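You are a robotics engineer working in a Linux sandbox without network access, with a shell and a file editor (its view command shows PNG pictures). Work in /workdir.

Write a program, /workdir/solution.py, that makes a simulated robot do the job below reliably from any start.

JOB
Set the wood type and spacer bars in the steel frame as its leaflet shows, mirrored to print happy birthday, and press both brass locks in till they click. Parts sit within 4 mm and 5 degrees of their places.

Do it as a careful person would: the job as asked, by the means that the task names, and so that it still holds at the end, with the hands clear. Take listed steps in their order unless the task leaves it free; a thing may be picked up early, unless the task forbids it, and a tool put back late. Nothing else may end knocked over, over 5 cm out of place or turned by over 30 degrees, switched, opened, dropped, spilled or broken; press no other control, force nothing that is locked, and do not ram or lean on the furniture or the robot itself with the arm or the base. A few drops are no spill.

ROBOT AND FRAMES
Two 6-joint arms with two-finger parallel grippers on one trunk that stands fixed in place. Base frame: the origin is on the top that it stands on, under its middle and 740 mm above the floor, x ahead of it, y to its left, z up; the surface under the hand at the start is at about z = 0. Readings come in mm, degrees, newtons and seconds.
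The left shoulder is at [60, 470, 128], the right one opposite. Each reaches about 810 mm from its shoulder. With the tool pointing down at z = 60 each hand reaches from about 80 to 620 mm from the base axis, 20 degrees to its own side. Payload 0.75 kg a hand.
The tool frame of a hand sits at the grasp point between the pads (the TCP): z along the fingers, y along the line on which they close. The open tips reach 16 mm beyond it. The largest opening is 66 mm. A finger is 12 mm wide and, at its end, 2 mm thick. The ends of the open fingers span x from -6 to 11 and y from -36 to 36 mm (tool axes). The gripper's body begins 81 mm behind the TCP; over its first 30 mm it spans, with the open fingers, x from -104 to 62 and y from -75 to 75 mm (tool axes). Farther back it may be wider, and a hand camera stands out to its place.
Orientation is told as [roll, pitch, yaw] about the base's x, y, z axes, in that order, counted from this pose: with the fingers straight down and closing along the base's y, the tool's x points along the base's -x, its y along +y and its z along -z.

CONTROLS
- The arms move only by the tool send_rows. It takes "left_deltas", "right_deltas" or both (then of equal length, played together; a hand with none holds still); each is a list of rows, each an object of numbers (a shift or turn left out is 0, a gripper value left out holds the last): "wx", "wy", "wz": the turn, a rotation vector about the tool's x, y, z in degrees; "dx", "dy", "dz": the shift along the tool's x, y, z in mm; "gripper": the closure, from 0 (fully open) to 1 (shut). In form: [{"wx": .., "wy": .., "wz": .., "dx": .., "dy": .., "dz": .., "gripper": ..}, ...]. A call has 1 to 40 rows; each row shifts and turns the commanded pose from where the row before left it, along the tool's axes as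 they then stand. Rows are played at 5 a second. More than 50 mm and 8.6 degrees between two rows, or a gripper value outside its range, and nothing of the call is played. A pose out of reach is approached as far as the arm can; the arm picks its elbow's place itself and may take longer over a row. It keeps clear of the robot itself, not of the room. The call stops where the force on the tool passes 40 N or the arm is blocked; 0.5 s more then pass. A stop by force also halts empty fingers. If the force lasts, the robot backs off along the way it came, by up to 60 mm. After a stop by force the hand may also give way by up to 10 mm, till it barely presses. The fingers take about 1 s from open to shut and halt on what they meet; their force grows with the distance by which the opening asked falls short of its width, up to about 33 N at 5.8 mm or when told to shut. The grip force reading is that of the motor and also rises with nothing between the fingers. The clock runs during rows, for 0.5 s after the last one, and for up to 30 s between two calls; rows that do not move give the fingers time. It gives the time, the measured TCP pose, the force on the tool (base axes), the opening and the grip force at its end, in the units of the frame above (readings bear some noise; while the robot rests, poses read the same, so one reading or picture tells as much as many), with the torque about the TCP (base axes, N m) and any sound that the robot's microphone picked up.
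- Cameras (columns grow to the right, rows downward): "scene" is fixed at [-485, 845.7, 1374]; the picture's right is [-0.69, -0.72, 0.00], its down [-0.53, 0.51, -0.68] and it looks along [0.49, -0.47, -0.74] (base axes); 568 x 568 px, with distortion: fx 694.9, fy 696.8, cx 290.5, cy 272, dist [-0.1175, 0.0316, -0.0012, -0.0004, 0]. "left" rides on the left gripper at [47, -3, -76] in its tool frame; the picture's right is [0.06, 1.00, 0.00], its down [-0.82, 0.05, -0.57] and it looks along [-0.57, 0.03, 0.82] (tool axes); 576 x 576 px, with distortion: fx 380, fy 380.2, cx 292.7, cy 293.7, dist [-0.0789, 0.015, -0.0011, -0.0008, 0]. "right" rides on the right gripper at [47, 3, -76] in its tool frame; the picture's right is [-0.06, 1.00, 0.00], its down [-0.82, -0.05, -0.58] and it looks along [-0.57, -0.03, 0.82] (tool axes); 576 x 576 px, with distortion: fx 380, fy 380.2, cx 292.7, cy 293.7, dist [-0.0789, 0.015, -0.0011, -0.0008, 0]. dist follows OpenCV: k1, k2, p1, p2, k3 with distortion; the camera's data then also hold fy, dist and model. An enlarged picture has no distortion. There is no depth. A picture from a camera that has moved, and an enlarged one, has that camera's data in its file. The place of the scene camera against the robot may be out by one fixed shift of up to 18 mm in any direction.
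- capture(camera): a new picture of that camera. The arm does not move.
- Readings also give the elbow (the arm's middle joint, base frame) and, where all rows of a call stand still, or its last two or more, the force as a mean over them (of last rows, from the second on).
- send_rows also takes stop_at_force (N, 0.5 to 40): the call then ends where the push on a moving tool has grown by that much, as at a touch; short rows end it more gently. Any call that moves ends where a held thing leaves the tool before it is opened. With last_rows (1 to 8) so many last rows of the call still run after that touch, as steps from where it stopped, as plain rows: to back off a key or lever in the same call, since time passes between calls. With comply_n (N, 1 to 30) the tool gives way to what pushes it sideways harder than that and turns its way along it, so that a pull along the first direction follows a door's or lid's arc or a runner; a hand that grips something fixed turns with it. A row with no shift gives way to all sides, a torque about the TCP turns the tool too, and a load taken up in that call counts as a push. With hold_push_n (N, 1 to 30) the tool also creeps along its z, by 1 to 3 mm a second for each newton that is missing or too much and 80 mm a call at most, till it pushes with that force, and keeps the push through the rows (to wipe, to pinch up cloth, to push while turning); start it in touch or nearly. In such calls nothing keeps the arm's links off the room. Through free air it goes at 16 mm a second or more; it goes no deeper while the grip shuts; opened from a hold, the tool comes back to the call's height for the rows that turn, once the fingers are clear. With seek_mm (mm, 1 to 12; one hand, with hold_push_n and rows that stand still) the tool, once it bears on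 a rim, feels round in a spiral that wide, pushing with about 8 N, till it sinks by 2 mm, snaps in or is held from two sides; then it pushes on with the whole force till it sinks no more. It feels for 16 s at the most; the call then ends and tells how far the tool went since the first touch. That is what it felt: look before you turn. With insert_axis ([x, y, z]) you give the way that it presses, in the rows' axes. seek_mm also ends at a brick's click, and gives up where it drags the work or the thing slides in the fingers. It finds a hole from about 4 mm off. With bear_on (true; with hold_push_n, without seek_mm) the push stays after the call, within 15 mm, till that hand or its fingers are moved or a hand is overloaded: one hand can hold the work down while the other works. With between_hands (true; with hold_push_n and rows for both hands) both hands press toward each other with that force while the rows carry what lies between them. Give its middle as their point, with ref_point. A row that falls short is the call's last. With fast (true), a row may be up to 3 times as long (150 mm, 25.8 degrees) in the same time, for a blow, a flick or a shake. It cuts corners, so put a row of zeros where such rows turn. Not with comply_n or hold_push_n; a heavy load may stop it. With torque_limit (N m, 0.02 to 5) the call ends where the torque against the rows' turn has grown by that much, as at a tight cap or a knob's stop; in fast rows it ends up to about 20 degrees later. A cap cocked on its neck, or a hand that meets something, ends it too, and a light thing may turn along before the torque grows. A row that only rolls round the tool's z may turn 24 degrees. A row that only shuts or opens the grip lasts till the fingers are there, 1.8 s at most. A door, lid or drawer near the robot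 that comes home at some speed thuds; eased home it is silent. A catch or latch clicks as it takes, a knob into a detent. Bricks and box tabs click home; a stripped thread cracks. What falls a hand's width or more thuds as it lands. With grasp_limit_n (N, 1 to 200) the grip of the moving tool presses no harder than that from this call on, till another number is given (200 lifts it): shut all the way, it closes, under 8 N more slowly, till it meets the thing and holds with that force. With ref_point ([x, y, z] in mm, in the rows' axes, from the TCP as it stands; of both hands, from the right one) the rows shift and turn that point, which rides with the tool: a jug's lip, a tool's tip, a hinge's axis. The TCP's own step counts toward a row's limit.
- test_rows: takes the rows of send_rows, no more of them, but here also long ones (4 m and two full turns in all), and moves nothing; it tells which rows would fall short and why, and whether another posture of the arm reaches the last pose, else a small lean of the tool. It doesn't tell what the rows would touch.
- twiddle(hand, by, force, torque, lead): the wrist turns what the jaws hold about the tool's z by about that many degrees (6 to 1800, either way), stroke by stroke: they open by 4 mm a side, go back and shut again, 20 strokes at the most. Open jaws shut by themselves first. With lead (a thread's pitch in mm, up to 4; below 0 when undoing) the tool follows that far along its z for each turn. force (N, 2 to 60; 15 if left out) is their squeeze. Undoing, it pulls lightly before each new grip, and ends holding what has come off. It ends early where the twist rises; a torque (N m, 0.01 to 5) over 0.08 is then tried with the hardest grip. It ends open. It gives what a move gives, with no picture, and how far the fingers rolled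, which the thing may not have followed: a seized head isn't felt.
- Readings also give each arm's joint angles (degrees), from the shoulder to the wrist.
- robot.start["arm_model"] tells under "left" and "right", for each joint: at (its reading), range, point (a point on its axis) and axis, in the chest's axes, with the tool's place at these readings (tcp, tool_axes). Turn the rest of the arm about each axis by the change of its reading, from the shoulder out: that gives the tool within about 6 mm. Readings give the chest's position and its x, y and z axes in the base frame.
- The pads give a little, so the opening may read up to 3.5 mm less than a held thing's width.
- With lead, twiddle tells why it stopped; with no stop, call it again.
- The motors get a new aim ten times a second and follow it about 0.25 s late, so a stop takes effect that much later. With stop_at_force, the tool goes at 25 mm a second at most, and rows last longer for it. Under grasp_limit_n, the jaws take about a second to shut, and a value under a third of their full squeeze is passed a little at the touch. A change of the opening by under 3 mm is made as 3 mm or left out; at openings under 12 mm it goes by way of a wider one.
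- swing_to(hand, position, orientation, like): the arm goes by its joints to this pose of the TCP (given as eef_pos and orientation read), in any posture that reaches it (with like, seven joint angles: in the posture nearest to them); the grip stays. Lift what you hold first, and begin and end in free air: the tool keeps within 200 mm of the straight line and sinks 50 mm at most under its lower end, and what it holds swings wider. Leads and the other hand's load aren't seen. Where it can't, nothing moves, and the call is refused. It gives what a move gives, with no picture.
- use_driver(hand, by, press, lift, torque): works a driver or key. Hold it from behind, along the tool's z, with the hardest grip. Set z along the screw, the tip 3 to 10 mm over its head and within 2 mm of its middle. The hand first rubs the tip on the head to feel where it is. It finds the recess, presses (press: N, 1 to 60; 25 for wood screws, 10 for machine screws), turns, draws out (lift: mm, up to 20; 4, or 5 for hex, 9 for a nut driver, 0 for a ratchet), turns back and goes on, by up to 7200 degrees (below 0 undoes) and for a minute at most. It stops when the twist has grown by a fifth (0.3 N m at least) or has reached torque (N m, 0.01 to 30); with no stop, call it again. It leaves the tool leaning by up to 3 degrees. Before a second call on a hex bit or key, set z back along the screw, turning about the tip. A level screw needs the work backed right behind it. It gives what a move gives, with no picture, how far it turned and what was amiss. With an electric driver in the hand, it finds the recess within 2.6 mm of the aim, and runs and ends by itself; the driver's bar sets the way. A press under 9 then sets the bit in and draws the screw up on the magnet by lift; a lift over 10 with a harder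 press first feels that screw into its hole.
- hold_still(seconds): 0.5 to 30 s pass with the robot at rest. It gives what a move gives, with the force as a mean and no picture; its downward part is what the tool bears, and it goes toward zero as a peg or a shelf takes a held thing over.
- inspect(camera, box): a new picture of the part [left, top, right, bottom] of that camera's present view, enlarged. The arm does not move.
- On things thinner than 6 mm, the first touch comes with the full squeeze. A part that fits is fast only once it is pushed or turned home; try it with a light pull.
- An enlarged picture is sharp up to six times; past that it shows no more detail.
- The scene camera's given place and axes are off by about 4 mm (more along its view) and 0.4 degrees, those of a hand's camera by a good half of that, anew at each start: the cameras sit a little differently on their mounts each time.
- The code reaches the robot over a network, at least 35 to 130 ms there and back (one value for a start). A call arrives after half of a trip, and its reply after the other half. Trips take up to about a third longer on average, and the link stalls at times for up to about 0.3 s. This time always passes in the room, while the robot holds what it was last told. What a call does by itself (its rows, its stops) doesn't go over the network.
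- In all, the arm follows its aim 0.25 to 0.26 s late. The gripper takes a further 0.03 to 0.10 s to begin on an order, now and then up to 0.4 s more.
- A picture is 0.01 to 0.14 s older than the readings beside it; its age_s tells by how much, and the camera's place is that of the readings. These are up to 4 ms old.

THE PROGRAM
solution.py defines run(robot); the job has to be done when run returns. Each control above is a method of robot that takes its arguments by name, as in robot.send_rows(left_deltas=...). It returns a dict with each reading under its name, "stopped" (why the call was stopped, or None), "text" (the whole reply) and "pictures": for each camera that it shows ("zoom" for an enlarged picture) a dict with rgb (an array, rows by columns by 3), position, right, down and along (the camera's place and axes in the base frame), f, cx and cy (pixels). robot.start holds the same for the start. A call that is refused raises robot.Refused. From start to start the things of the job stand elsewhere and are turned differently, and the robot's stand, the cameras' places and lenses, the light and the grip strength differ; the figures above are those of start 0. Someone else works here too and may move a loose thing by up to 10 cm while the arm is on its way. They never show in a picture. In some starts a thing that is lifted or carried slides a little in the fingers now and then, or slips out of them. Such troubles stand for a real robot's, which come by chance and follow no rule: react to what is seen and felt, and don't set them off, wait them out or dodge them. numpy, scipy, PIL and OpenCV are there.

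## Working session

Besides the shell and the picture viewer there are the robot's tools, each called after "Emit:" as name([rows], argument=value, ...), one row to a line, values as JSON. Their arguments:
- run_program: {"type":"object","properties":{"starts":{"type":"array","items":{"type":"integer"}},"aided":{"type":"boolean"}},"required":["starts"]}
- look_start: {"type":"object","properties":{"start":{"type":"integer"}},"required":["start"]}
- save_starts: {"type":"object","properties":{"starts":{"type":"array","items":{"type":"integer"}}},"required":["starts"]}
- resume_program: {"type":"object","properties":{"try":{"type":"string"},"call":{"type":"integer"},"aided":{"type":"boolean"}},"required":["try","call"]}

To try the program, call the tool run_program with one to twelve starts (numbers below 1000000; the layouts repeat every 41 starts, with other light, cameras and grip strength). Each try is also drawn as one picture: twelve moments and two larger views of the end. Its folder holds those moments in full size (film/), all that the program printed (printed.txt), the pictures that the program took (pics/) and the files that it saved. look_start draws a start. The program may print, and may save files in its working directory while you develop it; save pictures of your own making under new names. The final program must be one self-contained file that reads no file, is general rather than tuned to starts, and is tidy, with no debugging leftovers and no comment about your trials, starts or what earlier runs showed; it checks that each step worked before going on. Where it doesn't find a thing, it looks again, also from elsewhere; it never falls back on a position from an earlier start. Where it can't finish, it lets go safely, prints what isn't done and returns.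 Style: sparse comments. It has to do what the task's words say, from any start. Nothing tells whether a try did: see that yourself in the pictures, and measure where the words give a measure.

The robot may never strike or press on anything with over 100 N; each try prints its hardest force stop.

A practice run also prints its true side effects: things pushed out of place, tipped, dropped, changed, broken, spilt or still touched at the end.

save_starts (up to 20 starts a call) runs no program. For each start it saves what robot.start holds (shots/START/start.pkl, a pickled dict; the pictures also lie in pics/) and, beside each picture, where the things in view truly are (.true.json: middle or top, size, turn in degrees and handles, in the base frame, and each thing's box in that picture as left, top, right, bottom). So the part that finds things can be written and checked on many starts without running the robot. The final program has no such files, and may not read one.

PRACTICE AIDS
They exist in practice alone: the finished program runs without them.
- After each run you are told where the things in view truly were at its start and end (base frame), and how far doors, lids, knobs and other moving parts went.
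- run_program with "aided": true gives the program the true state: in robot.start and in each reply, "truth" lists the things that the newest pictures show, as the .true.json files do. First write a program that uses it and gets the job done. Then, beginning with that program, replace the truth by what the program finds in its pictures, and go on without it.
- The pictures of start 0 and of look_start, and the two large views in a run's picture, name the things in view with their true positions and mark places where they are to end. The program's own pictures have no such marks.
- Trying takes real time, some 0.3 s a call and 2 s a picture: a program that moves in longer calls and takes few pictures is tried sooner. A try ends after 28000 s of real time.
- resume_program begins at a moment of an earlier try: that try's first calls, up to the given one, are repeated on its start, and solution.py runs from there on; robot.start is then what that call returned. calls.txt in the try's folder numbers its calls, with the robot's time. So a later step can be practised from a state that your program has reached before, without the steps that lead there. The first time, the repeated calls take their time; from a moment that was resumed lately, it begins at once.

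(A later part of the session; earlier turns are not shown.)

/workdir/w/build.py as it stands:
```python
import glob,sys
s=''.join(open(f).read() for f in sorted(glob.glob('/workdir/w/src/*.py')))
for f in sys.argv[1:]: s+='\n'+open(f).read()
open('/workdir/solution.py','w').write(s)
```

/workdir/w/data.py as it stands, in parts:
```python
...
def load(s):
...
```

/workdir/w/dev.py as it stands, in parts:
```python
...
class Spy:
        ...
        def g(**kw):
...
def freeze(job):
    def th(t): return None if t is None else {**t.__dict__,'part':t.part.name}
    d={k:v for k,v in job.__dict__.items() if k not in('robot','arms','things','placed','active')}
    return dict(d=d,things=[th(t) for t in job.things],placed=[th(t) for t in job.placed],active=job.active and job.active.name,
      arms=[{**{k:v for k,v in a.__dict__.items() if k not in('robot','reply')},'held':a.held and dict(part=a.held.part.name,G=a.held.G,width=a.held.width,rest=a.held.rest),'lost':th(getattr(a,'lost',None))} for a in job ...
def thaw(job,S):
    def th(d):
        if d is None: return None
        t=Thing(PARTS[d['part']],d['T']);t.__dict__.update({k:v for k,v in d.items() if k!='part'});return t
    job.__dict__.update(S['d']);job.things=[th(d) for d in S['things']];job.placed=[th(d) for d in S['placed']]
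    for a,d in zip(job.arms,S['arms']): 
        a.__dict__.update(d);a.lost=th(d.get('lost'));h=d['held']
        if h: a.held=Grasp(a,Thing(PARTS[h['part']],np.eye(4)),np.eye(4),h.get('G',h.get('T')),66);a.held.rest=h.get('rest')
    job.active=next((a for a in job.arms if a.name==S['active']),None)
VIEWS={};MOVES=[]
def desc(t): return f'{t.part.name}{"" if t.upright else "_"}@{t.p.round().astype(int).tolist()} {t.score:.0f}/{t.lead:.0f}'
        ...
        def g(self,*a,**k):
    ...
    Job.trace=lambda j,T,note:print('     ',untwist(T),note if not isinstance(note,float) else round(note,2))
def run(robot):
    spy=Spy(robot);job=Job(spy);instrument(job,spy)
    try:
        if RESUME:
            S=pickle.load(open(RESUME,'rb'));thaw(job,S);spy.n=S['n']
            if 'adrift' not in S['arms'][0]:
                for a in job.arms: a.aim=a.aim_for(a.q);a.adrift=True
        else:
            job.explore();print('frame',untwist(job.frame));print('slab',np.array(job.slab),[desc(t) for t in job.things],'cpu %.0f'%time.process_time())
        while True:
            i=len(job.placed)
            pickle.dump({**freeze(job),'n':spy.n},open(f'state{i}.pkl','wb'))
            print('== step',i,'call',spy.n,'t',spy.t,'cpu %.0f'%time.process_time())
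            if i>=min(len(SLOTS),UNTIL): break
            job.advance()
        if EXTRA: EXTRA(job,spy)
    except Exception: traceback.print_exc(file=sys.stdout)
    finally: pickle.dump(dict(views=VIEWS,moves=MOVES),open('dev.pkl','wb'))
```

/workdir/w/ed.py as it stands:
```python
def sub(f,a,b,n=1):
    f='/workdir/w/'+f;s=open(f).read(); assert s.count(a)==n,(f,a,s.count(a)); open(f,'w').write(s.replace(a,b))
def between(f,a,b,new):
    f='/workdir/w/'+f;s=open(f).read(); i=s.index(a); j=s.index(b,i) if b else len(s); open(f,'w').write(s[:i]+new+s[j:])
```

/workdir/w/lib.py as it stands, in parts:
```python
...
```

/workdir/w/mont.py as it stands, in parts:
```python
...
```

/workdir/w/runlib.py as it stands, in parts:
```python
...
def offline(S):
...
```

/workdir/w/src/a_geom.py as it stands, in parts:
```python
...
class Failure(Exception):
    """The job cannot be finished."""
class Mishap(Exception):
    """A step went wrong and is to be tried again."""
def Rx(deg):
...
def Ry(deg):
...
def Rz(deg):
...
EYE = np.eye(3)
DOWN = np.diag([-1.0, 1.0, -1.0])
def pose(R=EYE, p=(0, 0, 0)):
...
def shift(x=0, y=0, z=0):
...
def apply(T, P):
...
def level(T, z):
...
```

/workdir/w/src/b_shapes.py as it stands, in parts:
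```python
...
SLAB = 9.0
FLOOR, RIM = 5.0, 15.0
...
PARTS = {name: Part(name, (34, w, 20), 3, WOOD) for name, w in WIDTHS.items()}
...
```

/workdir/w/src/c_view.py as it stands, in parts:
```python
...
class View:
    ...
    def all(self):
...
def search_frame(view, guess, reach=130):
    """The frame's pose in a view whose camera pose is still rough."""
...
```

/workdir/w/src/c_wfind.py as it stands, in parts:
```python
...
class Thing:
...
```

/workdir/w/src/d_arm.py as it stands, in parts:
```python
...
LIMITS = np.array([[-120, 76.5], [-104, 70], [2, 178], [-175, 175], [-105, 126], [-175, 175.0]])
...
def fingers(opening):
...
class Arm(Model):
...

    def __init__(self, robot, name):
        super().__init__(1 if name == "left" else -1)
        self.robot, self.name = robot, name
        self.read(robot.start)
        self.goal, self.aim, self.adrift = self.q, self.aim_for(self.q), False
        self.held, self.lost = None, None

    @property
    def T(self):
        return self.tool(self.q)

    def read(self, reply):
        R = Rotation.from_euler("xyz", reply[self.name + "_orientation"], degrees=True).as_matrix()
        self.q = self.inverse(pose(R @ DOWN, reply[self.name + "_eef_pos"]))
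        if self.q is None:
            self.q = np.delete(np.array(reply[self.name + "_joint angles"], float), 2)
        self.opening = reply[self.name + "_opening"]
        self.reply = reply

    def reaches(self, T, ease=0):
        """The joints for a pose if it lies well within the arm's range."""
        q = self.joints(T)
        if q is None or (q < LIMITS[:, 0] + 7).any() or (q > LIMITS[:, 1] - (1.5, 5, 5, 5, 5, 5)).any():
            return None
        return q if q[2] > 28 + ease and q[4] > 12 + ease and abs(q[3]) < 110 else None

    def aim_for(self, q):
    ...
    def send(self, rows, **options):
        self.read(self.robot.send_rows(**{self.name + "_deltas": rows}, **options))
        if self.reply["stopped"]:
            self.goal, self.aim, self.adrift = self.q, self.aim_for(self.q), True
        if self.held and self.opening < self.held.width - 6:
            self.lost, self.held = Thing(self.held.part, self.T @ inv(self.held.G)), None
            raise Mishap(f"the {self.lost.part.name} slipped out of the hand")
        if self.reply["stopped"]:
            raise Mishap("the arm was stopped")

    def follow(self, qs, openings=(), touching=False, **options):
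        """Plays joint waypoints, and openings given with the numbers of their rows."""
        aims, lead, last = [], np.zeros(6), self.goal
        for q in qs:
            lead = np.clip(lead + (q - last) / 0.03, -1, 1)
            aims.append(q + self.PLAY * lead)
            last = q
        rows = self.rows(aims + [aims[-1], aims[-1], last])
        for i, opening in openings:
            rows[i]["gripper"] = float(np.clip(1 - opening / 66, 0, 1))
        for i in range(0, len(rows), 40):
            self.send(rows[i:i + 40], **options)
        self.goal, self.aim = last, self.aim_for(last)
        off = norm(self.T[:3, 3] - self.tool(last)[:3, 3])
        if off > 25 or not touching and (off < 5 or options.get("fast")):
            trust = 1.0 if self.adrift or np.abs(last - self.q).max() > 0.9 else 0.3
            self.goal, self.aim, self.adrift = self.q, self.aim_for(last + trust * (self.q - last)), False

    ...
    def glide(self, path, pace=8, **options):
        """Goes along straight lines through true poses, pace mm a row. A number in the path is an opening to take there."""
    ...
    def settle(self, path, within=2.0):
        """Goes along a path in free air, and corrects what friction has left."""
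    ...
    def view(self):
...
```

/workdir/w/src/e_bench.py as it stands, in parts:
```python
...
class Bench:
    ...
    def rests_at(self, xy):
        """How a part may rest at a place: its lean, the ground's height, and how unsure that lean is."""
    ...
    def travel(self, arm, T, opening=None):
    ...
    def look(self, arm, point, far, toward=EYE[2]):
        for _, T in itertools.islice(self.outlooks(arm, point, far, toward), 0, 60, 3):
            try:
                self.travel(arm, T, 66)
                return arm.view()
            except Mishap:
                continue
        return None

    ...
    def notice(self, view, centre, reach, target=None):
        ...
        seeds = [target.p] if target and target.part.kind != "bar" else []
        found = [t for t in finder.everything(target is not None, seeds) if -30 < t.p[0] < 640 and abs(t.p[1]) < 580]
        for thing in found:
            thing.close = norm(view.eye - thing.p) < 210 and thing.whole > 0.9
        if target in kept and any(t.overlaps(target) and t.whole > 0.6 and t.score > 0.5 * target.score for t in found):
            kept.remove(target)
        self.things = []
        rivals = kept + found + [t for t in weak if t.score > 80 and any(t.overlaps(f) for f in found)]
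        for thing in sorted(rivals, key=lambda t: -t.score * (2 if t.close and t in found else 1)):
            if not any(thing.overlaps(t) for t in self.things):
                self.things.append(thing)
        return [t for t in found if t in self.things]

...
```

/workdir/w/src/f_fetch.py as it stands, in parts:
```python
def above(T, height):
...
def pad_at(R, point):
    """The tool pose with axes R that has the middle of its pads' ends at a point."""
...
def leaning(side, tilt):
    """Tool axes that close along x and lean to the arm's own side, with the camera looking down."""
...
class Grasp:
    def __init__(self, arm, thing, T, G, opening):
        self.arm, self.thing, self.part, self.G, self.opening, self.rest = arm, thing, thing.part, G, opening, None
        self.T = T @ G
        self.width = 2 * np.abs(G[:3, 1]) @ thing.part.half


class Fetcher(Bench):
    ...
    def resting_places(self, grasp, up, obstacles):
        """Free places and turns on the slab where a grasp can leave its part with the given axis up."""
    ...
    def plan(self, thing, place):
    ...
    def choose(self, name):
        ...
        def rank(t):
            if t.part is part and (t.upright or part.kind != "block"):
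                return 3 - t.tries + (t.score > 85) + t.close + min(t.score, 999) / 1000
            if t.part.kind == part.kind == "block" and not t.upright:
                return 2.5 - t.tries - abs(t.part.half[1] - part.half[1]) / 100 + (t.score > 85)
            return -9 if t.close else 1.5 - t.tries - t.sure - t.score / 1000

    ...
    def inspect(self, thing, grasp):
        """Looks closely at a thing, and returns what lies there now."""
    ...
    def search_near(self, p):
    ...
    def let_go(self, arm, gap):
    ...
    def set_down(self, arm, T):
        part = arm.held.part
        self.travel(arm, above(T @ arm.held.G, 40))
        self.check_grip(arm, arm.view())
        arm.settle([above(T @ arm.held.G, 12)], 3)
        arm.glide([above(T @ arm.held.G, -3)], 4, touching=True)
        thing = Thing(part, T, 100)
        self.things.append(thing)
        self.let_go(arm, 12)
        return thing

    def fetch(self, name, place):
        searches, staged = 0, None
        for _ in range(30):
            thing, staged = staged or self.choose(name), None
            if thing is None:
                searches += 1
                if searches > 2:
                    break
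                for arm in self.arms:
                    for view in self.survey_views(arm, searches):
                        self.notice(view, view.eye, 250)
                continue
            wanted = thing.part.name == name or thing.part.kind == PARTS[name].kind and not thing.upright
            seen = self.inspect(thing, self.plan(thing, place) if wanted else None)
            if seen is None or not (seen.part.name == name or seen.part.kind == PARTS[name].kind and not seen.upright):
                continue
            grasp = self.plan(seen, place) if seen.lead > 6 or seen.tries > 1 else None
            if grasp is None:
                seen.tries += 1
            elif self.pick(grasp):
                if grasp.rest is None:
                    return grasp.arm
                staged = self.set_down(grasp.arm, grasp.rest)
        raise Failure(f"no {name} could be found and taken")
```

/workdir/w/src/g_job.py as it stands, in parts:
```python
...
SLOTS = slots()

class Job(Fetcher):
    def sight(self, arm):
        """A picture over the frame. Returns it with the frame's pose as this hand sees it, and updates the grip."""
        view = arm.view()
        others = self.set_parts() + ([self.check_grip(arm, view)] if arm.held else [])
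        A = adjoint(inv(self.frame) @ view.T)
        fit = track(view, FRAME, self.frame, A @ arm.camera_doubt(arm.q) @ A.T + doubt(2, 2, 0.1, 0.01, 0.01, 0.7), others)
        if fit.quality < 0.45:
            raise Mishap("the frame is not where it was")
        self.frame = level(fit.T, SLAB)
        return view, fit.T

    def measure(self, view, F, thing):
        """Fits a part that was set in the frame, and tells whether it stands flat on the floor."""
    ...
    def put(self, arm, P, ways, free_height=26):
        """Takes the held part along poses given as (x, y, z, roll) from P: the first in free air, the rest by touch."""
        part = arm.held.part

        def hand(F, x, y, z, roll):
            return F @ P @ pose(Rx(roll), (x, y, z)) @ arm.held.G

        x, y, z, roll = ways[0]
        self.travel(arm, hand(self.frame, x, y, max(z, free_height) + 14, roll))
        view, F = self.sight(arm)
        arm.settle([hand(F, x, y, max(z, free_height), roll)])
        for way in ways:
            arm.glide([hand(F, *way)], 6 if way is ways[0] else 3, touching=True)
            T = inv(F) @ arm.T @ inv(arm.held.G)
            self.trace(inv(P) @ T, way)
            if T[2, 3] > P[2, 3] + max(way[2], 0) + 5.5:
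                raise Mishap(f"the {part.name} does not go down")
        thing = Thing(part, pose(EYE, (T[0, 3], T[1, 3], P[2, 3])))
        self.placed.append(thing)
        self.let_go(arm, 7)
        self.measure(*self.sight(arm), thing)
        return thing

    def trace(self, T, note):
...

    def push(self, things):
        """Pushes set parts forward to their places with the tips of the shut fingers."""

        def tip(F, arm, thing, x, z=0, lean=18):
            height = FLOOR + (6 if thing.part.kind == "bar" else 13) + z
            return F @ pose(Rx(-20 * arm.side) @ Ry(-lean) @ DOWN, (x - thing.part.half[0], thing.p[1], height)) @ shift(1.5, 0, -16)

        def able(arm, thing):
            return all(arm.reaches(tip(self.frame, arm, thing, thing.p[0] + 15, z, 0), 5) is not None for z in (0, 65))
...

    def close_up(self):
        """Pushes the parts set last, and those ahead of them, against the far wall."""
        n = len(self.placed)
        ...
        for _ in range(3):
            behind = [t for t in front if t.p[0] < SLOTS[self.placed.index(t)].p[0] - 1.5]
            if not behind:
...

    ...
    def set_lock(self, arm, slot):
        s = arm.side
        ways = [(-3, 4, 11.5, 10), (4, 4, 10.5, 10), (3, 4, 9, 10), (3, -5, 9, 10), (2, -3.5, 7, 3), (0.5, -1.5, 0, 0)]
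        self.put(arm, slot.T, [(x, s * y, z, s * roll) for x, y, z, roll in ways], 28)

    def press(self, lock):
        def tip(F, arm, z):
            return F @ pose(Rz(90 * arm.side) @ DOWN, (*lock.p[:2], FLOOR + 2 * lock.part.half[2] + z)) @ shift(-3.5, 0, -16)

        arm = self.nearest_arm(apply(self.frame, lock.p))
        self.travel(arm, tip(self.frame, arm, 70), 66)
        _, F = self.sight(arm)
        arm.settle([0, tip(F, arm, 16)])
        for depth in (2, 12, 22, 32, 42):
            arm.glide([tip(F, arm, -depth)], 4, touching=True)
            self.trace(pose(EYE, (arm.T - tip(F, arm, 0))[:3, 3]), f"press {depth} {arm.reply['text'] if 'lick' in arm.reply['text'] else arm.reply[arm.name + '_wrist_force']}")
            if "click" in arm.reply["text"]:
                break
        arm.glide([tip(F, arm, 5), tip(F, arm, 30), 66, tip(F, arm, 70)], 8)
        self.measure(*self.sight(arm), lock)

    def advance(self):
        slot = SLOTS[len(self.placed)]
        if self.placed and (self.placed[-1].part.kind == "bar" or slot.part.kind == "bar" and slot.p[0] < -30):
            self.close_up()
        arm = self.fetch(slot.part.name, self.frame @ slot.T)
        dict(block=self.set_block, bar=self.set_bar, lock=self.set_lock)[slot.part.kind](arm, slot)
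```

```bash
cd /workdir/w; cat > cfg.py <<'E'
RESUME='/workdir/runs/019_start0/state18.pkl';UNTIL=0
def EXTRA(job,spy):
    D=pickle.load(open('/workdir/runs/019_start0/dev.pkl','rb'));thaw(job,D['views'][503]['state'])
    arm=job.arms[1];arm.goal=D['moves'][-1][4][-1];arm.aim=arm.aim_for(arm.goal);arm.read(spy.start)
    arm.view();print(arm.reply['text'])
    job.let_go(arm,7);arm.view()
    p=apply(job.frame,SLOTS[18].p)
    for d in ((-1,0,0.6),(-0.5,-1,0.7),(0,0,1)):
        job.look(arm,p,150,np.array(d))
        spy.inspect(camera='right',box=[190,90,400,300])
E
python3 build.py dev.py cfg.py; tail -2 ../runs/019_start0/calls.txt
```

```text
509 1212.7 s send_rows
510 1214.7 s send_rows
```

Emit:
resume_program(try="runs/019_start0", call=510)

```text
start 0: the program ran to its end; ended at 1231 s after 12 calls; force stops 0; side effects: none; picture: runs/020_start0/film.png
truly, at the start (base frame, mm): steel type frame middle [325.0, 0.0, 17.0], turned -90.0 degrees; flower block middle [470.0, -24.0, 21.0], turned 157.0 degrees; letter h block middle [214.0, -128.0, 21.0], turned -82.0 degrees; letter a block middle [279.0, 426.0, 12.0], turned -93.0 degrees; letter p block middle [479.0, -337.0, 21.0], turned 104.0 degrees; letter p block middle [295.0, -131.0, 21.0], turned 142.0 degrees; letter y block middle [196.0, -232.0, 21.0], turned 42.0 degrees; flower block middle [482.0, 107.0, 21.0], turned -151.0 degrees; letter b block middle [247.0, -213.0, 21.0], turned -87.0 degrees; letter i block middle [330.0, 380.0, 21.0], turned -34.0 degrees; letter r block middle [439.0, -222.0, 21.0], turned 151.0 degrees; letter t block middle [155.0, 201.0, 12.0], turned -92.0 degrees; letter h block middle [493.0, 41.0, 21.0], turned 61.0 degrees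; letter d block middle [136.0, 304.0, 12.0], turned -80.0 degrees; letter a block middle [124.0, -134.0, 12.0], turned 67.0 degrees; letter y block middle [378.0, 390.0, 21.0], turned 46.0 degrees
truly, at the end (base frame, mm): steel type frame middle [326.0, -1.0, 17.0], turned -90.0 degrees; flower block middle [358.0, -68.0, 25.0], turned -90.0 degrees; letter h block middle [358.0, -43.0, 25.0], turned 90.0 degrees; letter a block middle [307.0, 48.0, 25.0], turned -90.0 degrees; letter p block middle [358.0, 22.0, 25.0], turned -90.0 degrees; letter p block middle [358.0, 2.0, 25.0], turned -90.0 degrees; letter y block middle [307.0, 70.0, 25.0], turned -90.0 degrees; flower block middle [358.0, 66.0, 25.0], turned 90.0 degrees; letter b block middle [307.0, -72.0, 25.0], turned -90.0 degrees; letter i block middle [307.0, -55.0, 25.0], turned 90.0 degrees; letter r block middle [307.0, -39.0, 25.0], turned -90.0 degrees; letter t block middle [307.0, -18.0, 25.0], turned -90.0 degrees; letter h block middle [307.0, 2.0, 25.0], turned 90.0 degrees; letter d block middle [307.0, 25.0, 25.0], turned -90.0 degrees; letter a block middle [358.0, -20.0, 25.0], turned -90.0 degrees; letter y block middle [358.0, 42.0, 25.0], turned -90.0 degrees
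== step 18 call 473 t 1214.7 cpu 1
t: 1214.7
left_eef_pos: [251.7, 345.3, 229.7]
left_orientation: [2.0, -0.1, 5.2]
left_wrist_force: [-0.7, -0.2, 1.1]
left_torque: [-0.02, -0.02, 0.01]
left_opening: 66.0
left_grip_force: 0.1
left_joint angles: [34.4, -23.9, 0.0, 113.3, -1.6, 91.8, 39.6]
left_elbow: [5.0, 508.1, 426.1]
right_eef_pos: [266.2, -46.1, 51.9]
right_orientation: [1.2, 24.1, -88.1]
right_wrist_force: [-2.6, -5.8, 6.8]
right_torque: [-0.06, 0.14, 0.04]
right_opening: 12.4
right_grip_force: 33.3
right_joint angles: [59.1, 17.4, 0.0, 105.4, 19.6, 37.6, 133.8]
right_elbow: [135.1, -344.0, 396.8]
right joints allow a turn about the tool's z of: [40.0, -310.0]
chest position: [-0.1, -0.1, 128.1]
chest axes: [[1.0, 0.0, 0.0001], [0.0, 1.0, 0.0], [-0.0001, 0.0, 1.0]]
```

```bash
cd /workdir/runs/020_start0; ls pics | tail -18; python3 ../../w/mont.py ../../w/a.png 3 520 $(ls pics/*.png | tail -8)
```

```text
571_right.json
571_right.png
573_right.json
573_right.png
575_right.json
575_right.png
576_zoom.json
576_zoom.png
578_right.json
578_right.png
579_zoom.json
579_zoom.png
581_right.json
581_right.png
582_zoom.json
582_zoom.png
```

View /workdir/w/a.png

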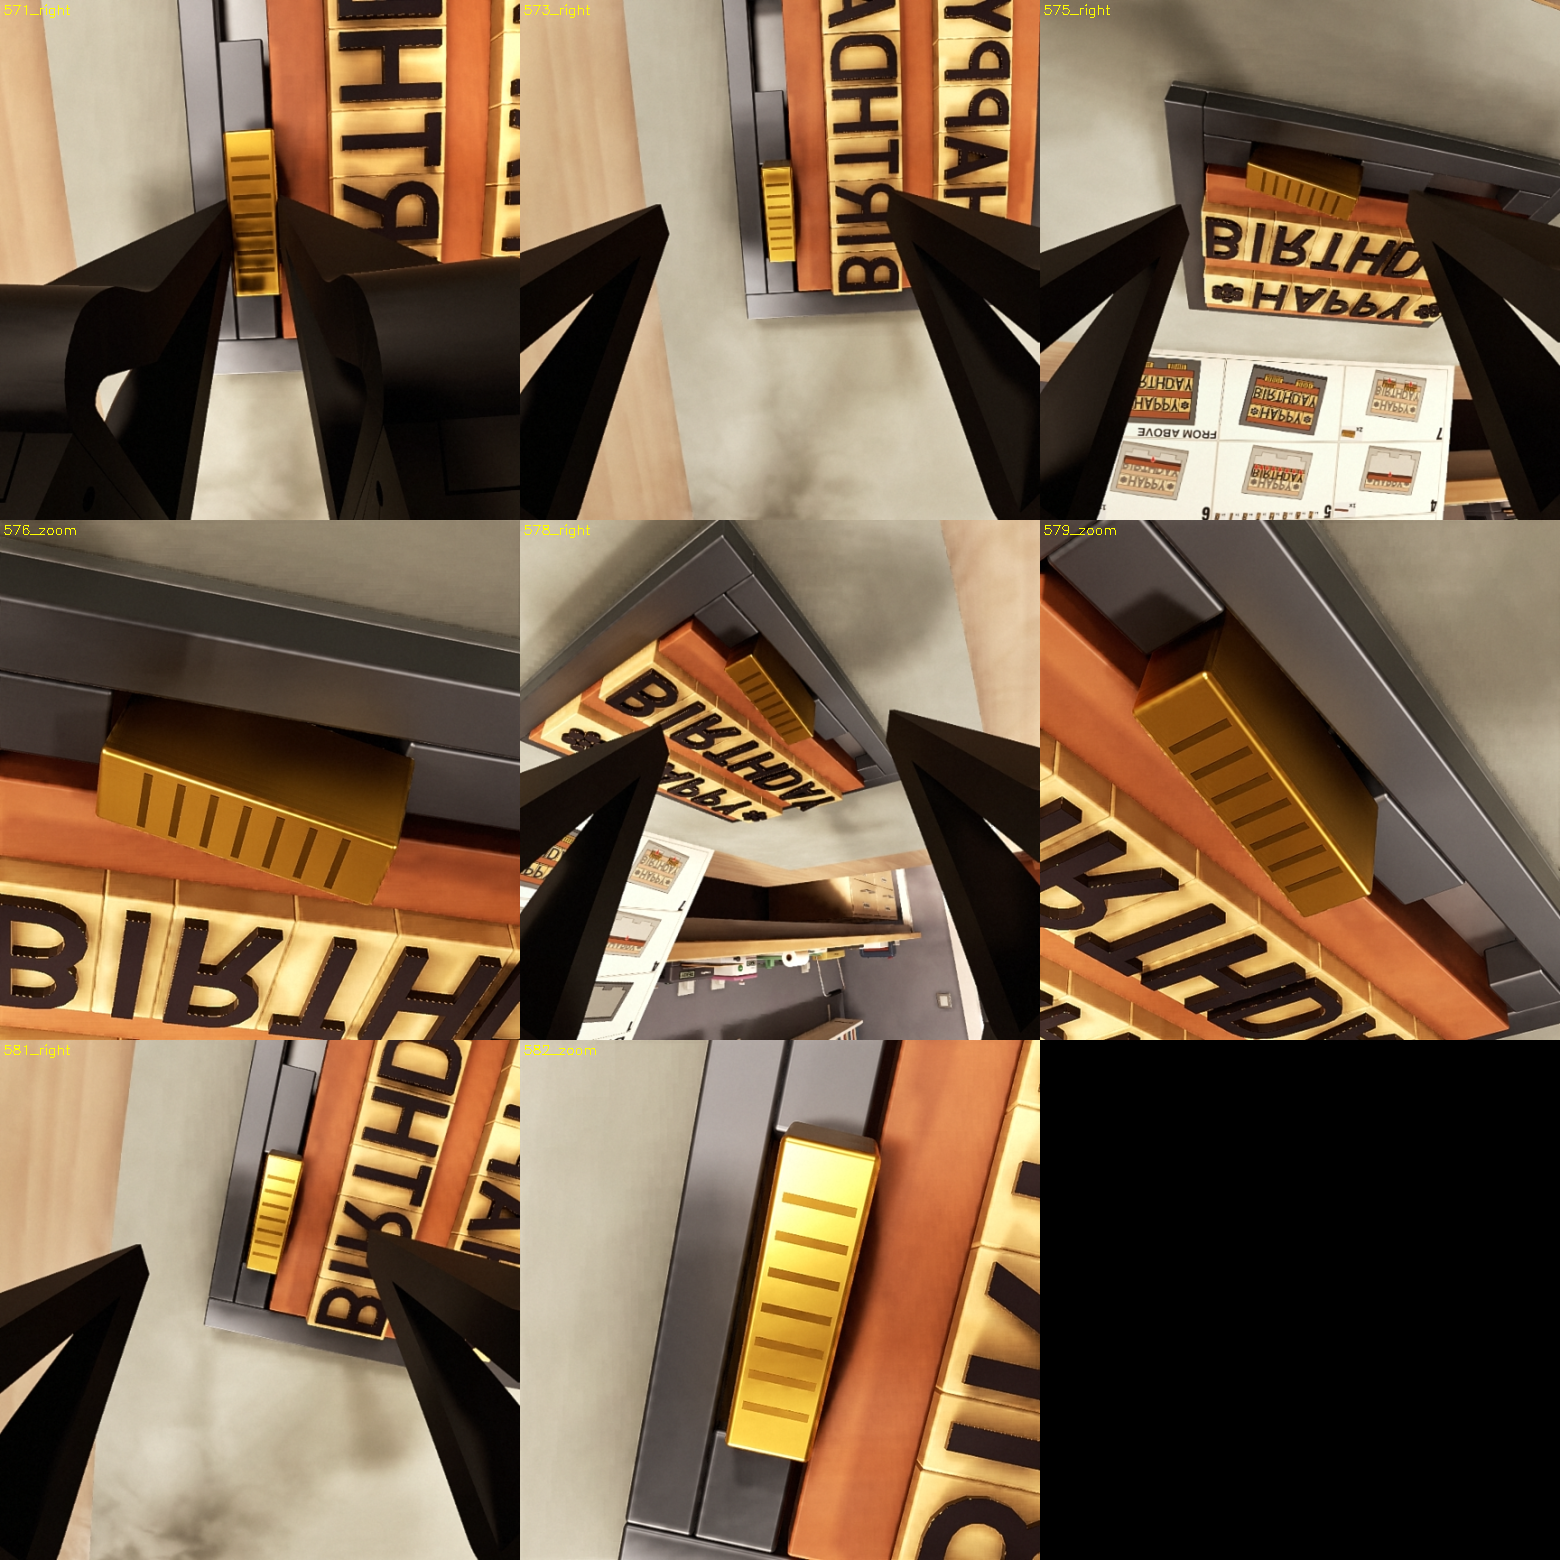

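```bash
cd /workdir/w; cat > e1.py <<'E'
from ed import *
sub('src/g_job.py','''[(-3, 4, 11.5, 10), (4, 4, 10.5, 10), (3, 4, 9, 10), (3, -5, 9, 10), (2, -3.5, 7, 3), (0.5, -1.5, 0, 0)]''','''[(-3, 4, 10.5, 9), (4, 4, 9, 9), (3, 4, 3.5, 9), (3, -5, 2.5, 9), (2, -4, 0, 3), (0.5, -1.5, -2.5, 0)]''')
sub('src/g_job.py','''max(way[2], 0) + 5.5:''','''max(way[2], 0) + (5.5 if way is ways[-1] else 9):''')
E
python3 e1.py; cat > cfg.py <<'E'
RESUME='/workdir/runs/017_start0/state18.pkl';UNTIL=20
def EXTRA(job,spy):
    for t in job.placed[-2:]: job.press(t)
E
python3 build.py dev.py cfg.py
```

```text
(no output)
```

Emit:
resume_program(try="runs/017_start0", call=473)

```text
start 0: the program ran to its end; ended at 1310 s after 75 calls; force stops 1, the hardest at 47 N; side effects: type lock2 is still touched; picture: runs/021_start0/film.png
truly, at the start (base frame, mm): steel type frame middle [325.0, 0.0, 17.0], turned -90.0 degrees; flower block middle [470.0, -24.0, 21.0], turned 157.0 degrees; letter h block middle [214.0, -128.0, 21.0], turned -82.0 degrees; letter a block middle [279.0, 426.0, 12.0], turned -93.0 degrees; letter p block middle [479.0, -337.0, 21.0], turned 104.0 degrees; letter p block middle [295.0, -131.0, 21.0], turned 142.0 degrees; letter y block middle [196.0, -232.0, 21.0], turned 42.0 degrees; flower block middle [482.0, 107.0, 21.0], turned -151.0 degrees; letter b block middle [247.0, -213.0, 21.0], turned -87.0 degrees; letter i block middle [330.0, 380.0, 21.0], turned -34.0 degrees; letter r block middle [439.0, -222.0, 21.0], turned 151.0 degrees; letter t block middle [155.0, 201.0, 12.0], turned -92.0 degrees; letter h block middle [493.0, 41.0, 21.0], turned 61.0 degrees; letter d block middle [136.0, 304.0, 12.0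], turned -80.0 degrees; letter a block middle [124.0, -134.0, 12.0], turned 67.0 degrees; letter y block middle [378.0, 390.0, 21.0], turned 46.0 degrees
truly, at the end (base frame, mm): steel type frame middle [326.0, 0.0, 17.0], turned -90.0 degrees; flower block middle [358.0, -68.0, 25.0], turned -90.0 degrees; letter h block middle [358.0, -43.0, 25.0], turned 90.0 degrees; letter a block middle [307.0, 48.0, 25.0], turned -90.0 degrees; letter p block middle [358.0, 22.0, 25.0], turned -90.0 degrees; letter p block middle [358.0, 2.0, 25.0], turned -90.0 degrees; letter y block middle [307.0, 71.0, 25.0], turned -90.0 degrees; flower block middle [358.0, 67.0, 25.0], turned 90.0 degrees; letter i block middle [307.0, -55.0, 25.0], turned 90.0 degrees; letter r block middle [307.0, -38.0, 25.0], turned -90.0 degrees; letter t block middle [307.0, -18.0, 25.0], turned -90.0 degrees; letter h block middle [307.0, 3.0, 25.0], turned 90.0 degrees; letter d block middle [307.0, 25.0, 25.0], turned -90.0 degrees; letter a block middle [358.0, -20.0, 25.0], turned -90.0 degrees; letter y block middle [358.0, 43.0, 25.0], turned -90.0 degrees; spacer bar middle [282.0, 1.0, 21.0], turned -90.0 degrees
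8
  [514] inspect lock_@[343, -351, 17] 253/2 -> lock_@[343, -350, 14] 296/62
  [518] pick right True open 43.9/45.0 tilt 40 q [ 38.  18. 103. -21.  92. -32.] rest [ 301.9 -191.9   20. ]
  [525] inspect lock@[302, -192, 20] 100/0 -> lock@[302, -193, 20] 267/65
  [528] pick right True open 12.4/13.0 tilt 25 q [ 59.  18.  95. -17.  85. -43.] 
  [530] sight F [324.   -1.8   9.7  -0.1  -0.1  -0.4] G [-0.3  2.1  0.7] pad [ 1.4 -0.9  7.4] q0.84
      [-2.3 -3.6 11.9 -8.8 -0.  -0.1] (-3, -4, 10.5, -9)
      [ 1.8 -3.2 10.2 -9.   0.   0.5] (4, -4, 9, -9)
      [ 1.3 -3.3  4.6 -8.8 -0.2  0.3] (3, -4, 3.5, -9)
      [ 1.6  0.5  3.8 -9.5 -0.   0.5] (3, 5, 2.5, -9)
      [ 1.8 -0.   1.5 -3.7  0.2  0.3] (2, 4, 0, -3)
      [ 2.  -0.4 -0.5 -0.5 -0.   0. ] (0.5, 1.5, -2.5, 0)
  [539] sight F [324.   -2.6   9.   -0.1   0.   -0.3] None
      [ 2.3  2.3  0.   0.  -0.   1.9] lock 0.56 n97 free 0.54 [ 0.2  0.6  0.4  4.1 -0.6 -0.5]
== step 20 call 539 t 1293.8 cpu 15
  [541] sight F [324.2  -0.4   9.    0.   -0.   -0.2] None
      [ 0.5  1.7 -0.8  0.   0.   0. ] press 2 [0.4, 0.4, 0.3]
      [ 1.2  1.6 -2.7  0.   0.   0. ] press 12 [-2.5, -4.7, 10.1]
  SOUND 546 heard snap
      [ 1.5  1.3 -3.8  0.   0.   0. ] press 22 [-2.6, -8.7, 16.8]
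      [ 1.5  1.3 -4.   0.   0.   0. ] press 32 [-7.0, -13.2, 28.2]
  STOP 548 stopped in row 3 (right hand): the force on the tool passed its limit at 47 N (the readings are from after the stop); the commanded pose is now the measured one
Traceback (most recent call last):
  File "solution.py", line 1622, in run
    if EXTRA: EXTRA(job,spy)
              ~~~~~^^^^^^^^^
  File "solution.py", line 1628, in EXTRA
    for t in job.placed[-2:]: job.press(t)
                              ~~~~~~~~~^^^
  File "solution.py", line 1547, in press
    arm.glide([tip(F, arm, -depth)], 4, touching=True)
    ~~~~~~~~~^^^^^^^^^^^^^^^^^^^^^^^^^^^^^^^^^^^^^^^^^
  File "solution.py", line 868, in glide
    self.follow(qs, openings, **options)
    ~~~~~~~~~~~^^^^^^^^^^^^^^^^^^^^^^^^^
  File "solution.py", line 1601, in fo
    g0,a0=arm.goal,arm.q;out=f0(arm,qs,*a,**k);MOVES.append((spy.n,arm.name,g0,a0,np.array(qs),arm.q,k.get('touching',False),arm.held is not None));return out
                             ~~^^^^^^^^^^^^^^^
  File "solution.py", line 834, in follow
    self.send(rows[i:i + 40], **options)
    ~~~~~~~~~^^^^^^^^^^^^^^^^^^^^^^^^^^^
  File "solution.py", line 821, in send
    raise Mishap("the arm was stopped")
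<run_path>.Mishap: the arm was stopped
```

```bash
cd /workdir/w
cat > e1.py <<'E'
from ed import *
# arm
sub('src/d_arm.py','''        self.held, self.lost = None, None
''','''        self.held, self.lost, self.clicks = None, None, 0
''')
sub('src/d_arm.py','''        if self.reply["stopped"]:
            self.goal''','''        self.clicks += any(sound in str(self.reply.get("heard")) for sound in ("snap", "click"))
        if self.reply["stopped"]:
            self.goal''')
sub('src/d_arm.py','''if off > 25 or not touching and (off < 5 or options.get("fast")):''','''if not touching and (off < 5 or off > 25 or options.get("fast")):''')
sub('src/d_arm.py','''(q > LIMITS[:, 1] - (1.5, 5, 5, 5, 5, 5)).any()''','''(q > LIMITS[:, 1] - (1.5 + ease / 4, 5, 5, 5, 5, 5)).any()''')
# things
sub('src/c_wfind.py','''    @property
    def sure(self):
        return self.score > dict(block=125, lock=170, bar=500)[self.part.kind] and self.lead > 20 and self.whole > 0.9
''','''    @property
    def strength(self):
        return self.score / dict(block=125, lock=170, bar=450)[self.part.kind]

    @property
    def sure(self):
        return self.strength > 1 and self.lead > 20 and self.whole > 0.9
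''')
sub('src/e_bench.py','''key=lambda t: -t.score * (2''','''key=lambda t: -t.strength * (2''')
sub('src/e_bench.py','''                self.travel(arm, T, 66)
                return arm.view()
            except Mishap:
                continue
''','''                self.travel(arm, T, None if arm.held else 66)
                return arm.view()
            except Mishap:
                if arm.lost:
                    raise
''')
sub('src/f_fetch.py','''return 3 - t.tries + (t.score > 85) + t.close + min(t.score, 999) / 1000''','''return 3 - t.tries + min(t.strength, 1.2) * 1.5 + t.upright / 2 + t.strength / 100''')
sub('src/f_fetch.py','''        thing = Thing(part, T, 100)
''','''        thing = Thing(part, T, grasp.thing.score)
''')
sub('src/f_fetch.py','''        part = arm.held.part
        self.travel(arm, above(T @ arm.held.G, 40))''','''        grasp, part = arm.held, arm.held.part
        self.travel(arm, above(T @ arm.held.G, 40))''')
sub('src/f_fetch.py','''    def fetch(self, name, place):
        searches, staged = 0, None
''','''    def put_aside(self, arm):
        """Leaves the held part on the slab, whichever way up is nearest."""
        grasp, obstacles = arm.held, self.obstacles()
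        ups = np.vstack([EYE, -EYE])
        for up in sorted(ups, key=lambda up: up @ grasp.G[:3, 2] - 0.2 * up[2])[:2]:
            for T in self.resting_places(grasp, up, obstacles):
                return self.set_down(arm, T)
        raise Failure(f"there is no place to leave the {grasp.part.name}")

    def fetch(self, name, place):
        searches, staged = 0, None
        arm = self.active
        if arm.held:
            arm.held.tries += 1
            if arm.held.rest is None and arm.held.tries < 3:
                return arm
            staged = self.put_aside(arm)
''')
sub('src/f_fetch.py','''        self.T = T @ G
''','''        self.T, self.tries = T @ G, 0
''')
between('src/g_job.py','    def push(','    def close_up','''    def pushing(self, arm, thing):
        """How an arm's shut fingers have to lean to push a set part with their tips, if it can."""
        for cost, (lean, roll) in enumerate(((18, 20), (18, 32), (12, 32), (6, 35), (0, 35))):
            R = Rx(-roll * arm.side) @ Ry(-lean) @ DOWN
            T = pose(R, (thing.p[0] - thing.part.half[0], thing.p[1], FLOOR + (6 if thing.part.kind == "bar" else 13))) @ shift(1.5, 0, -16)
            if all(arm.reaches(self.frame @ shift(x, 0, z) @ T, 4) is not None for x, z in ((-6, 0), (-6, 30), (20, 0))):
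                return cost, T
        return 99, None

    def overlook(self, arm, x, y):
        """A picture of the frame from above one of its places."""
        poses = [self.frame @ pose(Rx(-20 * arm.side) @ DOWN, (x + d, y + arm.side * d, 100)) for d in range(0, 100, 10)]
        self.travel(arm, next((T for T in poses if arm.reaches(T, 4) is not None), poses[-1]), 66)
        return self.sight(arm)

    def push(self, things):
        """Pushes set parts forward to their places with the tips of the shut fingers."""
        todo = list(things)
        while todo:
            costs = {arm: [max(self.pushing(arm, t)[0], 2) for t in todo] for arm in self.arms}
            arm = min(self.arms, key=lambda a: (costs[a][0], sum(costs[a]), a is not self.active))
            if costs[arm][0] == 99:
                raise Failure("the set parts are out of reach")
            batch = [(todo.pop(0), cost) for cost in itertools.takewhile(lambda c: c <= costs[arm][0], costs[arm])]
            tips = [self.pushing(arm, thing)[1] for thing, _ in batch]
            _, F = self.overlook(arm, batch[0][0].p[0] - 10, batch[0][0].p[1])
            arm.settle([0, F @ shift(-6, 0, 22) @ tips[0]], 3)
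            path = []
            for (thing, _), tip in zip(batch, tips):
                start, way = F @ shift(-6) @ tip, self.slot_of(thing).p[0] - thing.p[0]
                path.append(start)
                for beyond in (3.5, 6.5):
                    arm.glide(path + [F @ shift(way + beyond) @ tip], 4, touching=True)
                    path, short = [], way - (inv(F) @ arm.T - tip)[0, 3]
                    self.trace(shift(-short), f"push {beyond} {arm.reply[arm.name + '_wrist_force']}")
                    if short < 1.2:
                        break
                thing.T = shift(way) @ thing.T
                path = [start]
            arm.glide([start, above(start, 25), 66], 8)
        view, F = self.overlook(arm, thing.p[0] - 10, 10 * arm.side)
        for thing in things:
            self.measure(view, F, thing)

    def slot_of(self, thing):
        return SLOTS[self.placed.index(thing)]

''')
between('src/g_job.py','    def press(',None,'''    def press(self, lock):
        """Presses on a lock with the shut fingers, harder and harder till it clicks."""
        top = (*lock.p[:2], FLOOR + 2 * lock.part.half[2])
        arms = sorted(self.arms, key=lambda a: -a.side * apply(self.frame, lock.p)[1])
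        for arm, lean in itertools.product(arms, (0, 8, 16)):
            tip = pose(Ry(lean) @ Rz(90 * arm.side) @ Ry(8) @ DOWN, top) @ shift(-3.5, 0, -16)
            if all(arm.reaches(self.frame @ above(tip, z), 5) is not None for z in (-35, 70)):
                break
        self.travel(arm, self.frame @ above(tip, 70), 66)
        _, F = self.sight(arm)
        arm.settle([0, F @ above(tip, 16)])
        before = arm.clicks
        for depth in (12, 20, 27, 33):
            arm.glide([F @ above(tip, -depth)], 4, touching=True)
            self.trace(pose(EYE, (inv(F) @ arm.T - tip)[:3, 3]), f"press {depth} {arm.reply[arm.name + '_wrist_force']}")
            if arm.clicks > before:
                self.clicked.append(lock)
                break
        arm.glide([F @ above(tip, 5), F @ above(tip, 30), 66, F @ above(tip, 70)], 8)
        self.measure(*self.sight(arm), lock)
        if lock not in self.clicked:
            raise Mishap("a lock does not click")

    def advance(self):
        if len(self.placed) == len(SLOTS):
            self.press(next(t for t in self.placed[-2:] if t not in self.clicked))
            return
        slot = SLOTS[len(self.placed)]
        if self.placed and not self.active.held and (self.placed[-1].part.kind == "bar" or slot.part.kind == "bar" and slot.p[0] < -30):
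            self.close_up()
        arm = self.fetch(slot.part.name, self.frame @ slot.T)
        dict(block=self.set_block, bar=self.set_bar, lock=self.set_lock)[slot.part.kind](arm, slot)

    def find_frame(self):
        arm = self.active
        for far, toward in ((300, EYE[2]), (330, np.array([-0.3, 0.3 * arm.side, 1]))):
            view = self.look(arm, self.frame[:3, 3], far, toward)
            fit = view and search_frame(view, self.frame[:2, 3])
            if fit and fit.quality > 0.45:
                self.frame, self.astray = level(fit.T, SLAB), False
                return

    def recover(self):
        arm = self.active
        clear = above(arm.T, 85 - arm.T[2, 3])
        if arm.T[2, 3] < 80 and arm.reaches(clear) is not None:
            arm.glide([clear], 8)
        if self.astray:
            self.find_frame()
        if arm.lost:
            lost, arm.lost = arm.lost, None
            self.search_near(lost.p)

    def work(self):
        troubled, mishaps = False, 0
        while len(self.clicked) < 2:
            try:
                if troubled:
                    self.recover()
                troubled = False
                self.advance()
            except Mishap as mishap:
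                troubled, mishaps = True, mishaps + 1
                print("Trying again:", mishap)
                if mishaps > 12:
                    raise Failure(mishap)
''')
sub('src/g_job.py','''class Job(Fetcher):
''','''class Job(Fetcher):
    def __init__(self, robot):
        super().__init__(robot)
        self.clicked, self.astray = [], False

''')
sub('src/g_job.py','''            raise Mishap("the frame is not where it was")''','''            self.astray = True
            raise Mishap("the frame is not where it was")''')
sub('src/g_job.py','''SLOTS[self.placed.index(t)].p[0] - 1.5''','''self.slot_of(t).p[0] - 1.5''')
sub('src/g_job.py','''        self.placed.append(thing)
''','''        self.placed.append(thing)
''')
# dev
sub('dev.py',"not in('robot','arms','things','placed','active')}","not in('robot','arms','things','placed','active','clicked')}")
sub('dev.py',"a.held.rest=h.get('rest')","a.held.rest=h.get('rest');a.held.thing.score=150")
between('dev.py',"        while True:\n","        if EXTRA","""        adv=job.advance;seen=set()
        def advance():
            i=len(job.placed)+len(job.clicked)
            if i not in seen: pickle.dump({**freeze(job),'n':spy.n},open(f'state{i}.pkl','wb'))
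            seen.add(i)
            print('== step',i,'call',spy.n,'t',spy.t,'cpu %.0f'%time.process_time())
            if i>=UNTIL: raise Until()
            adv()
        job.advance=advance
        try: job.work();print('DONE t',spy.t)
        except Until: pass
""")
sub('dev.py',"def run(robot):","class Until(Exception): pass\ndef run(robot):")
sub('dev.py',"    except Exception: traceback.print_exc(file=sys.stdout)\n","    except Exception: traceback.print_exc(file=sys.stdout,limit=-4)\n")
sub('dev.py',"    finally: pickle.dump(dict(views=VIEWS,moves=MOVES),open('dev.pkl','wb'))","""    finally:
        pickle.dump(dict(views=VIEWS,moves=MOVES),open('dev.pkl','wb'));sys.stdout.flush()
        if QUIET: LOG.close();sys.stdout=OUT;L=open('log.txt').read().splitlines();print('\\n'.join(([l for l in L if l.startswith('Trying') or 'STOP' in l or 'SOUND' in l and 'snap' not in l][:8]+[l for l in L if l.startswith('==')][-1:]+L[-1:])))""")
sub('dev.py',"    spy=Spy(robot);job","    if QUIET: OUT=sys.stdout;LOG=sys.stdout=open('log.txt','w')\n    spy=Spy(robot);job")
E
python3 e1.py; cat > t_reach.py <<'E'
exec(open('runlib.py').read())
rng=np.random.default_rng(0)
import collections
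C=collections.Counter()
for fx,fy in itertools.product((275,325),(-50,0,50)):
  for k in range(12):
    job=offline('../runs/017_start0/state18.pkl');job.frame=shift(fx,fy,9)
    for a in job.arms: a.x[:6]=rng.normal(0,1,6)*(2.5,1.5,1.5,3,2,3)
    for i,t in enumerate(job.placed):
        if i in (0,8) or 8<i<17:
            t.T=shift(-10)@SLOTS[i].T;C[fx,'push',min(job.pushing(a,t)[0] for a in job.arms)]+=1
    for i,s in enumerate(SLOTS):
        n=0
        for a in job.arms:
            G=pad_at(leaning(a.side,25),(0,30*a.side,4.5) if s.part.kind=='bar' else (0,0,5))
            n+=all(a.reaches(job.frame@s.T@shift(y=-12*a.side,z=z)@G,8) is not None for z in (0,60))
        C[fx,s.part.kind,n]+=1
for k in sorted(C): print(k,C[k])
E
python3 t_reach.py; ls ../shots | wc -l
```

```text
(275, 'bar', 1) 2
(275, 'bar', 2) 106
(275, 'block', 1) 6
(275, 'block', 2) 534
(275, 'lock', 1) 14
(275, 'lock', 2) 58
(275, 'push', 0) 216
(275, 'push', 1) 21
(275, 'push', 2) 70
(275, 'push', 3) 39
(275, 'push', 4) 14
(325, 'bar', 2) 108
(325, 'block', 1) 24
(325, 'block', 2) 516
(325, 'lock', 2) 72
(325, 'push', 0) 360
43
```

```bash
cd /workdir/w; python3 - <<'E'
from ed import *
sub('src/g_job.py','((18, 20), (18, 32), (12, 32), (6, 35), (0, 35))','((18, 20), (18, 32), (12, 38), (6, 38), (0, 38))')
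E
ls ../shots | tr '\n' ' '; ls ../shots/3 ../shots/3/pics; python3 -c "
import json;d=json.load(open('/workdir/shots/3/pics/000_scene.true.json'));print(d if isinstance(d,dict) else d[:3])" | head -c 900
```

```text
0 1 10 11 12 13 14 15 16 17 18 19 2 20 21 22 23 24 25 26 27 28 29 3 30 31 32 33 34 35 36 37 38 39 4 40 41 42 5 6 7 8 9 ../shots/3:
pics
start.pkl

../shots/3/pics:
000_left.json
000_left.png
000_left.true.json
000_right.json
000_right.png
000_right.true.json
000_scene.json
000_scene.png
000_scene.true.json
{'time_s': 0.0, 'things': [{'name': 'steel type frame', 'centre': [325.0, 50.0, 17.0], 'size': [192.0, 161.0, 15.0], 'yaw': -90.0, 'tilt': 0, 'foot_top_z': [9.0, 24.0], 'box': [241, 242, 363, 311]}, {'name': 'flower block', 'centre': [498.0, -8.0, 21.0], 'size': [28.0, 34.0, 23.0], 'yaw': 167.0, 'tilt': 0, 'foot_top_z': [9.0, 32.0], 'box': [235, 224, 248, 242]}, {'name': 'letter h block', 'centre': [287.0, -338.0, 21.0], 'size': [22.0, 34.0, 23.0], 'yaw': 7.0, 'tilt': 0, 'foot_top_z': [9.0, 32.0], 'box': [399, 168, 415, 187]}, {'name': 'letter a block', 'centre': [93.0, 312.0, 12.0], 'size': [24.0, 34.0, 23.0], 'yaw': -119.0, 'tilt': 0, 'foot_top_z': [0.0, 23.0], 'box': [329, 434, 354, 462]}, {'name': 'letter p block', 'centre': [424.0, -147.0, 21.0], 'size': [20.0, 34.0, 23.0], 'yaw': 178.0, 'tilt': 0, 'foot_top_z': [9.0, 32.0], 'box': [309, 195, 319, 213]}, {'name': 'letter p block', '
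```

```bash
cd /workdir/w; cat > t_plan.py <<'E'
exec(open('runlib.py').read())
import collections
from multiprocessing import Pool
def truth(s):
    T={}
    for f in glob.glob(f'../shots/{s}/pics/*.true.json'):
        for t in json.load(open(f))['things']: T[t['name'],tuple(t['centre'])]=t
    return list(T.values())
def one(s):
    rng=np.random.default_rng(s);job=offline('../runs/017_start0/state18.pkl');job.allowed=lambda g:True;job.placed=[];job.things=[]
    for a in job.arms: a.x[:6]=rng.normal(0,1,6)*(2.5,1.5,1.5,3,2,3)
    L=truth(s);c=[t for t in L if 'frame' in t['name']][0]['centre'];job.frame=shift(c[0],c[1],9);job.slab=(c[0]-132,c[0]+206,c[1]-400,c[1]+400)
    for t in L:
        if 'block' not in t['name']: continue
        part=PARTS['flower' if 'flower' in t['name'] else t['name'][7].upper()];p=np.array(t['centre'],float);R=Rz(t['yaw']+90)
        if t['tilt']>45: R=R@Rx(90*rng.choice([-1,1]))
        elif t['tilt']>5:
            ls=[l for l,g,lo in job.rests_at(p[:2]) if lo>2]
            if ls: R=ls[0]@R
        job.things.append(Thing(part,pose(R,p-R[:,2]*1.5),200))
    out=[];t0=time.time();n=collections.Counter()
    for slot in SLOTS:
        cand=[t for t in job.things if t.part is slot.part]
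        if not cand: continue
        t=max(cand,key=lambda t:t.upright);g=job.plan(t,job.frame@slot.T)
        if g is None: out.append('NONE '+desc(t))
        else:
            room=job.obstacles(t).room(g.T,g.opening)
            n['direct' if g.rest is None else 'staged']+=1
            if room<0.7: out.append(f'tight{room:.1f} '+desc(t))
        job.things.remove(t)
    return f'{s} {c[:2]} {dict(n)} {time.time()-t0:.0f}s {out}'
if __name__=='__main__':
    for l in Pool(2).imap(one,range(41)): print(l,flush=True)
E
python3 t_plan.py
```

```text
0 [325.0, 0.0] {'direct': 13, 'staged': 2} 0s []
1 [325.0, 0.0] {'staged': 6, 'direct': 9} 1s []
2 [325.0, 50.0] {'direct': 12, 'staged': 3} 0s []
3 [325.0, 50.0] {'direct': 11, 'staged': 4} 1s []
4 [325.0, 0.0] {'direct': 13, 'staged': 2} 0s []
5 [325.0, -50.0] {'staged': 4, 'direct': 11} 0s []
6 [325.0, 0.0] {'direct': 13, 'staged': 2} 0s []
7 [325.0, 0.0] {'direct': 12, 'staged': 3} 0s []
8 [325.0, 0.0] {'direct': 11, 'staged': 4} 1s []
9 [325.0, 0.0] {'direct': 14, 'staged': 1} 0s []
10 [325.0, 0.0] {'direct': 12, 'staged': 3} 0s []
11 [275.0, 0.0] {'direct': 12, 'staged': 3} 0s []
12 [325.0, 0.0] {'direct': 10, 'staged': 4} 0s []
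13 [325.0, -50.0] {'direct': 13, 'staged': 1} 0s []
14 [325.0, 0.0] {'direct': 13, 'staged': 1} 0s []
15 [325.0, 0.0] {'staged': 4, 'direct': 11} 0s []
16 [325.0, -50.0] {'staged': 5, 'direct': 10} 1s []
17 [325.0, 0.0] {'direct': 10, 'staged': 4} 0s []
18 [325.0, 0.0] {'staged': 3, 'direct': 12} 0s []
19 [325.0, -50.0] {'direct': 10, 'staged': 5} 1s []
20 [325.0, 50.0] {'direct': 12, 'staged': 3} 0s []
21 [325.0, 0.0] {'direct': 11, 'staged': 4} 0s []
22 [325.0, 50.0] {'direct': 9, 'staged': 5} 0s []
23 [325.0, 0.0] {'direct': 11, 'staged': 4} 0s []
24 [325.0, 0.0] {'direct': 12, 'staged': 3} 0s []
25 [325.0, 0.0] {'direct': 10, 'staged': 5} 1s []
26 [325.0, 0.0] {'direct': 12, 'staged': 3} 0s []
27 [325.0, 0.0] {'direct': 11, 'staged': 4} 0s []
28 [325.0, 0.0] {'direct': 11, 'staged': 4} 0s []
29 [325.0, 0.0] {'direct': 12, 'staged': 3} 0s []
30 [325.0, 0.0] {'direct': 10, 'staged': 5} 0s []
31 [325.0, 0.0] {'direct': 14, 'staged': 1} 0s []
32 [325.0, 0.0] {'direct': 13, 'staged': 1} 0s []
33 [325.0, 0.0] {'direct': 11, 'staged': 4} 0s []
34 [325.0, 0.0] {'direct': 14, 'staged': 1} 0s []
35 [325.0, 0.0] {'direct': 14, 'staged': 1} 0s []
36 [325.0, 0.0] {'direct': 11, 'staged': 4} 0s []
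37 [275.0, 0.0] {'direct': 9, 'staged': 6} 0s []
38 [325.0, -50.0] {'direct': 10, 'staged': 5} 0s []
39 [325.0, 0.0] {'direct': 11, 'staged': 4} 0s []
40 [325.0, -50.0] {'direct': 12, 'staged': 3} 0s []
```

```bash
cd /workdir/w; cat > cfg.py <<'E'
RESUME=None;UNTIL=99;EXTRA=None;QUIET=True
E
python3 build.py dev.py cfg.py
```

```text
(no output)
```

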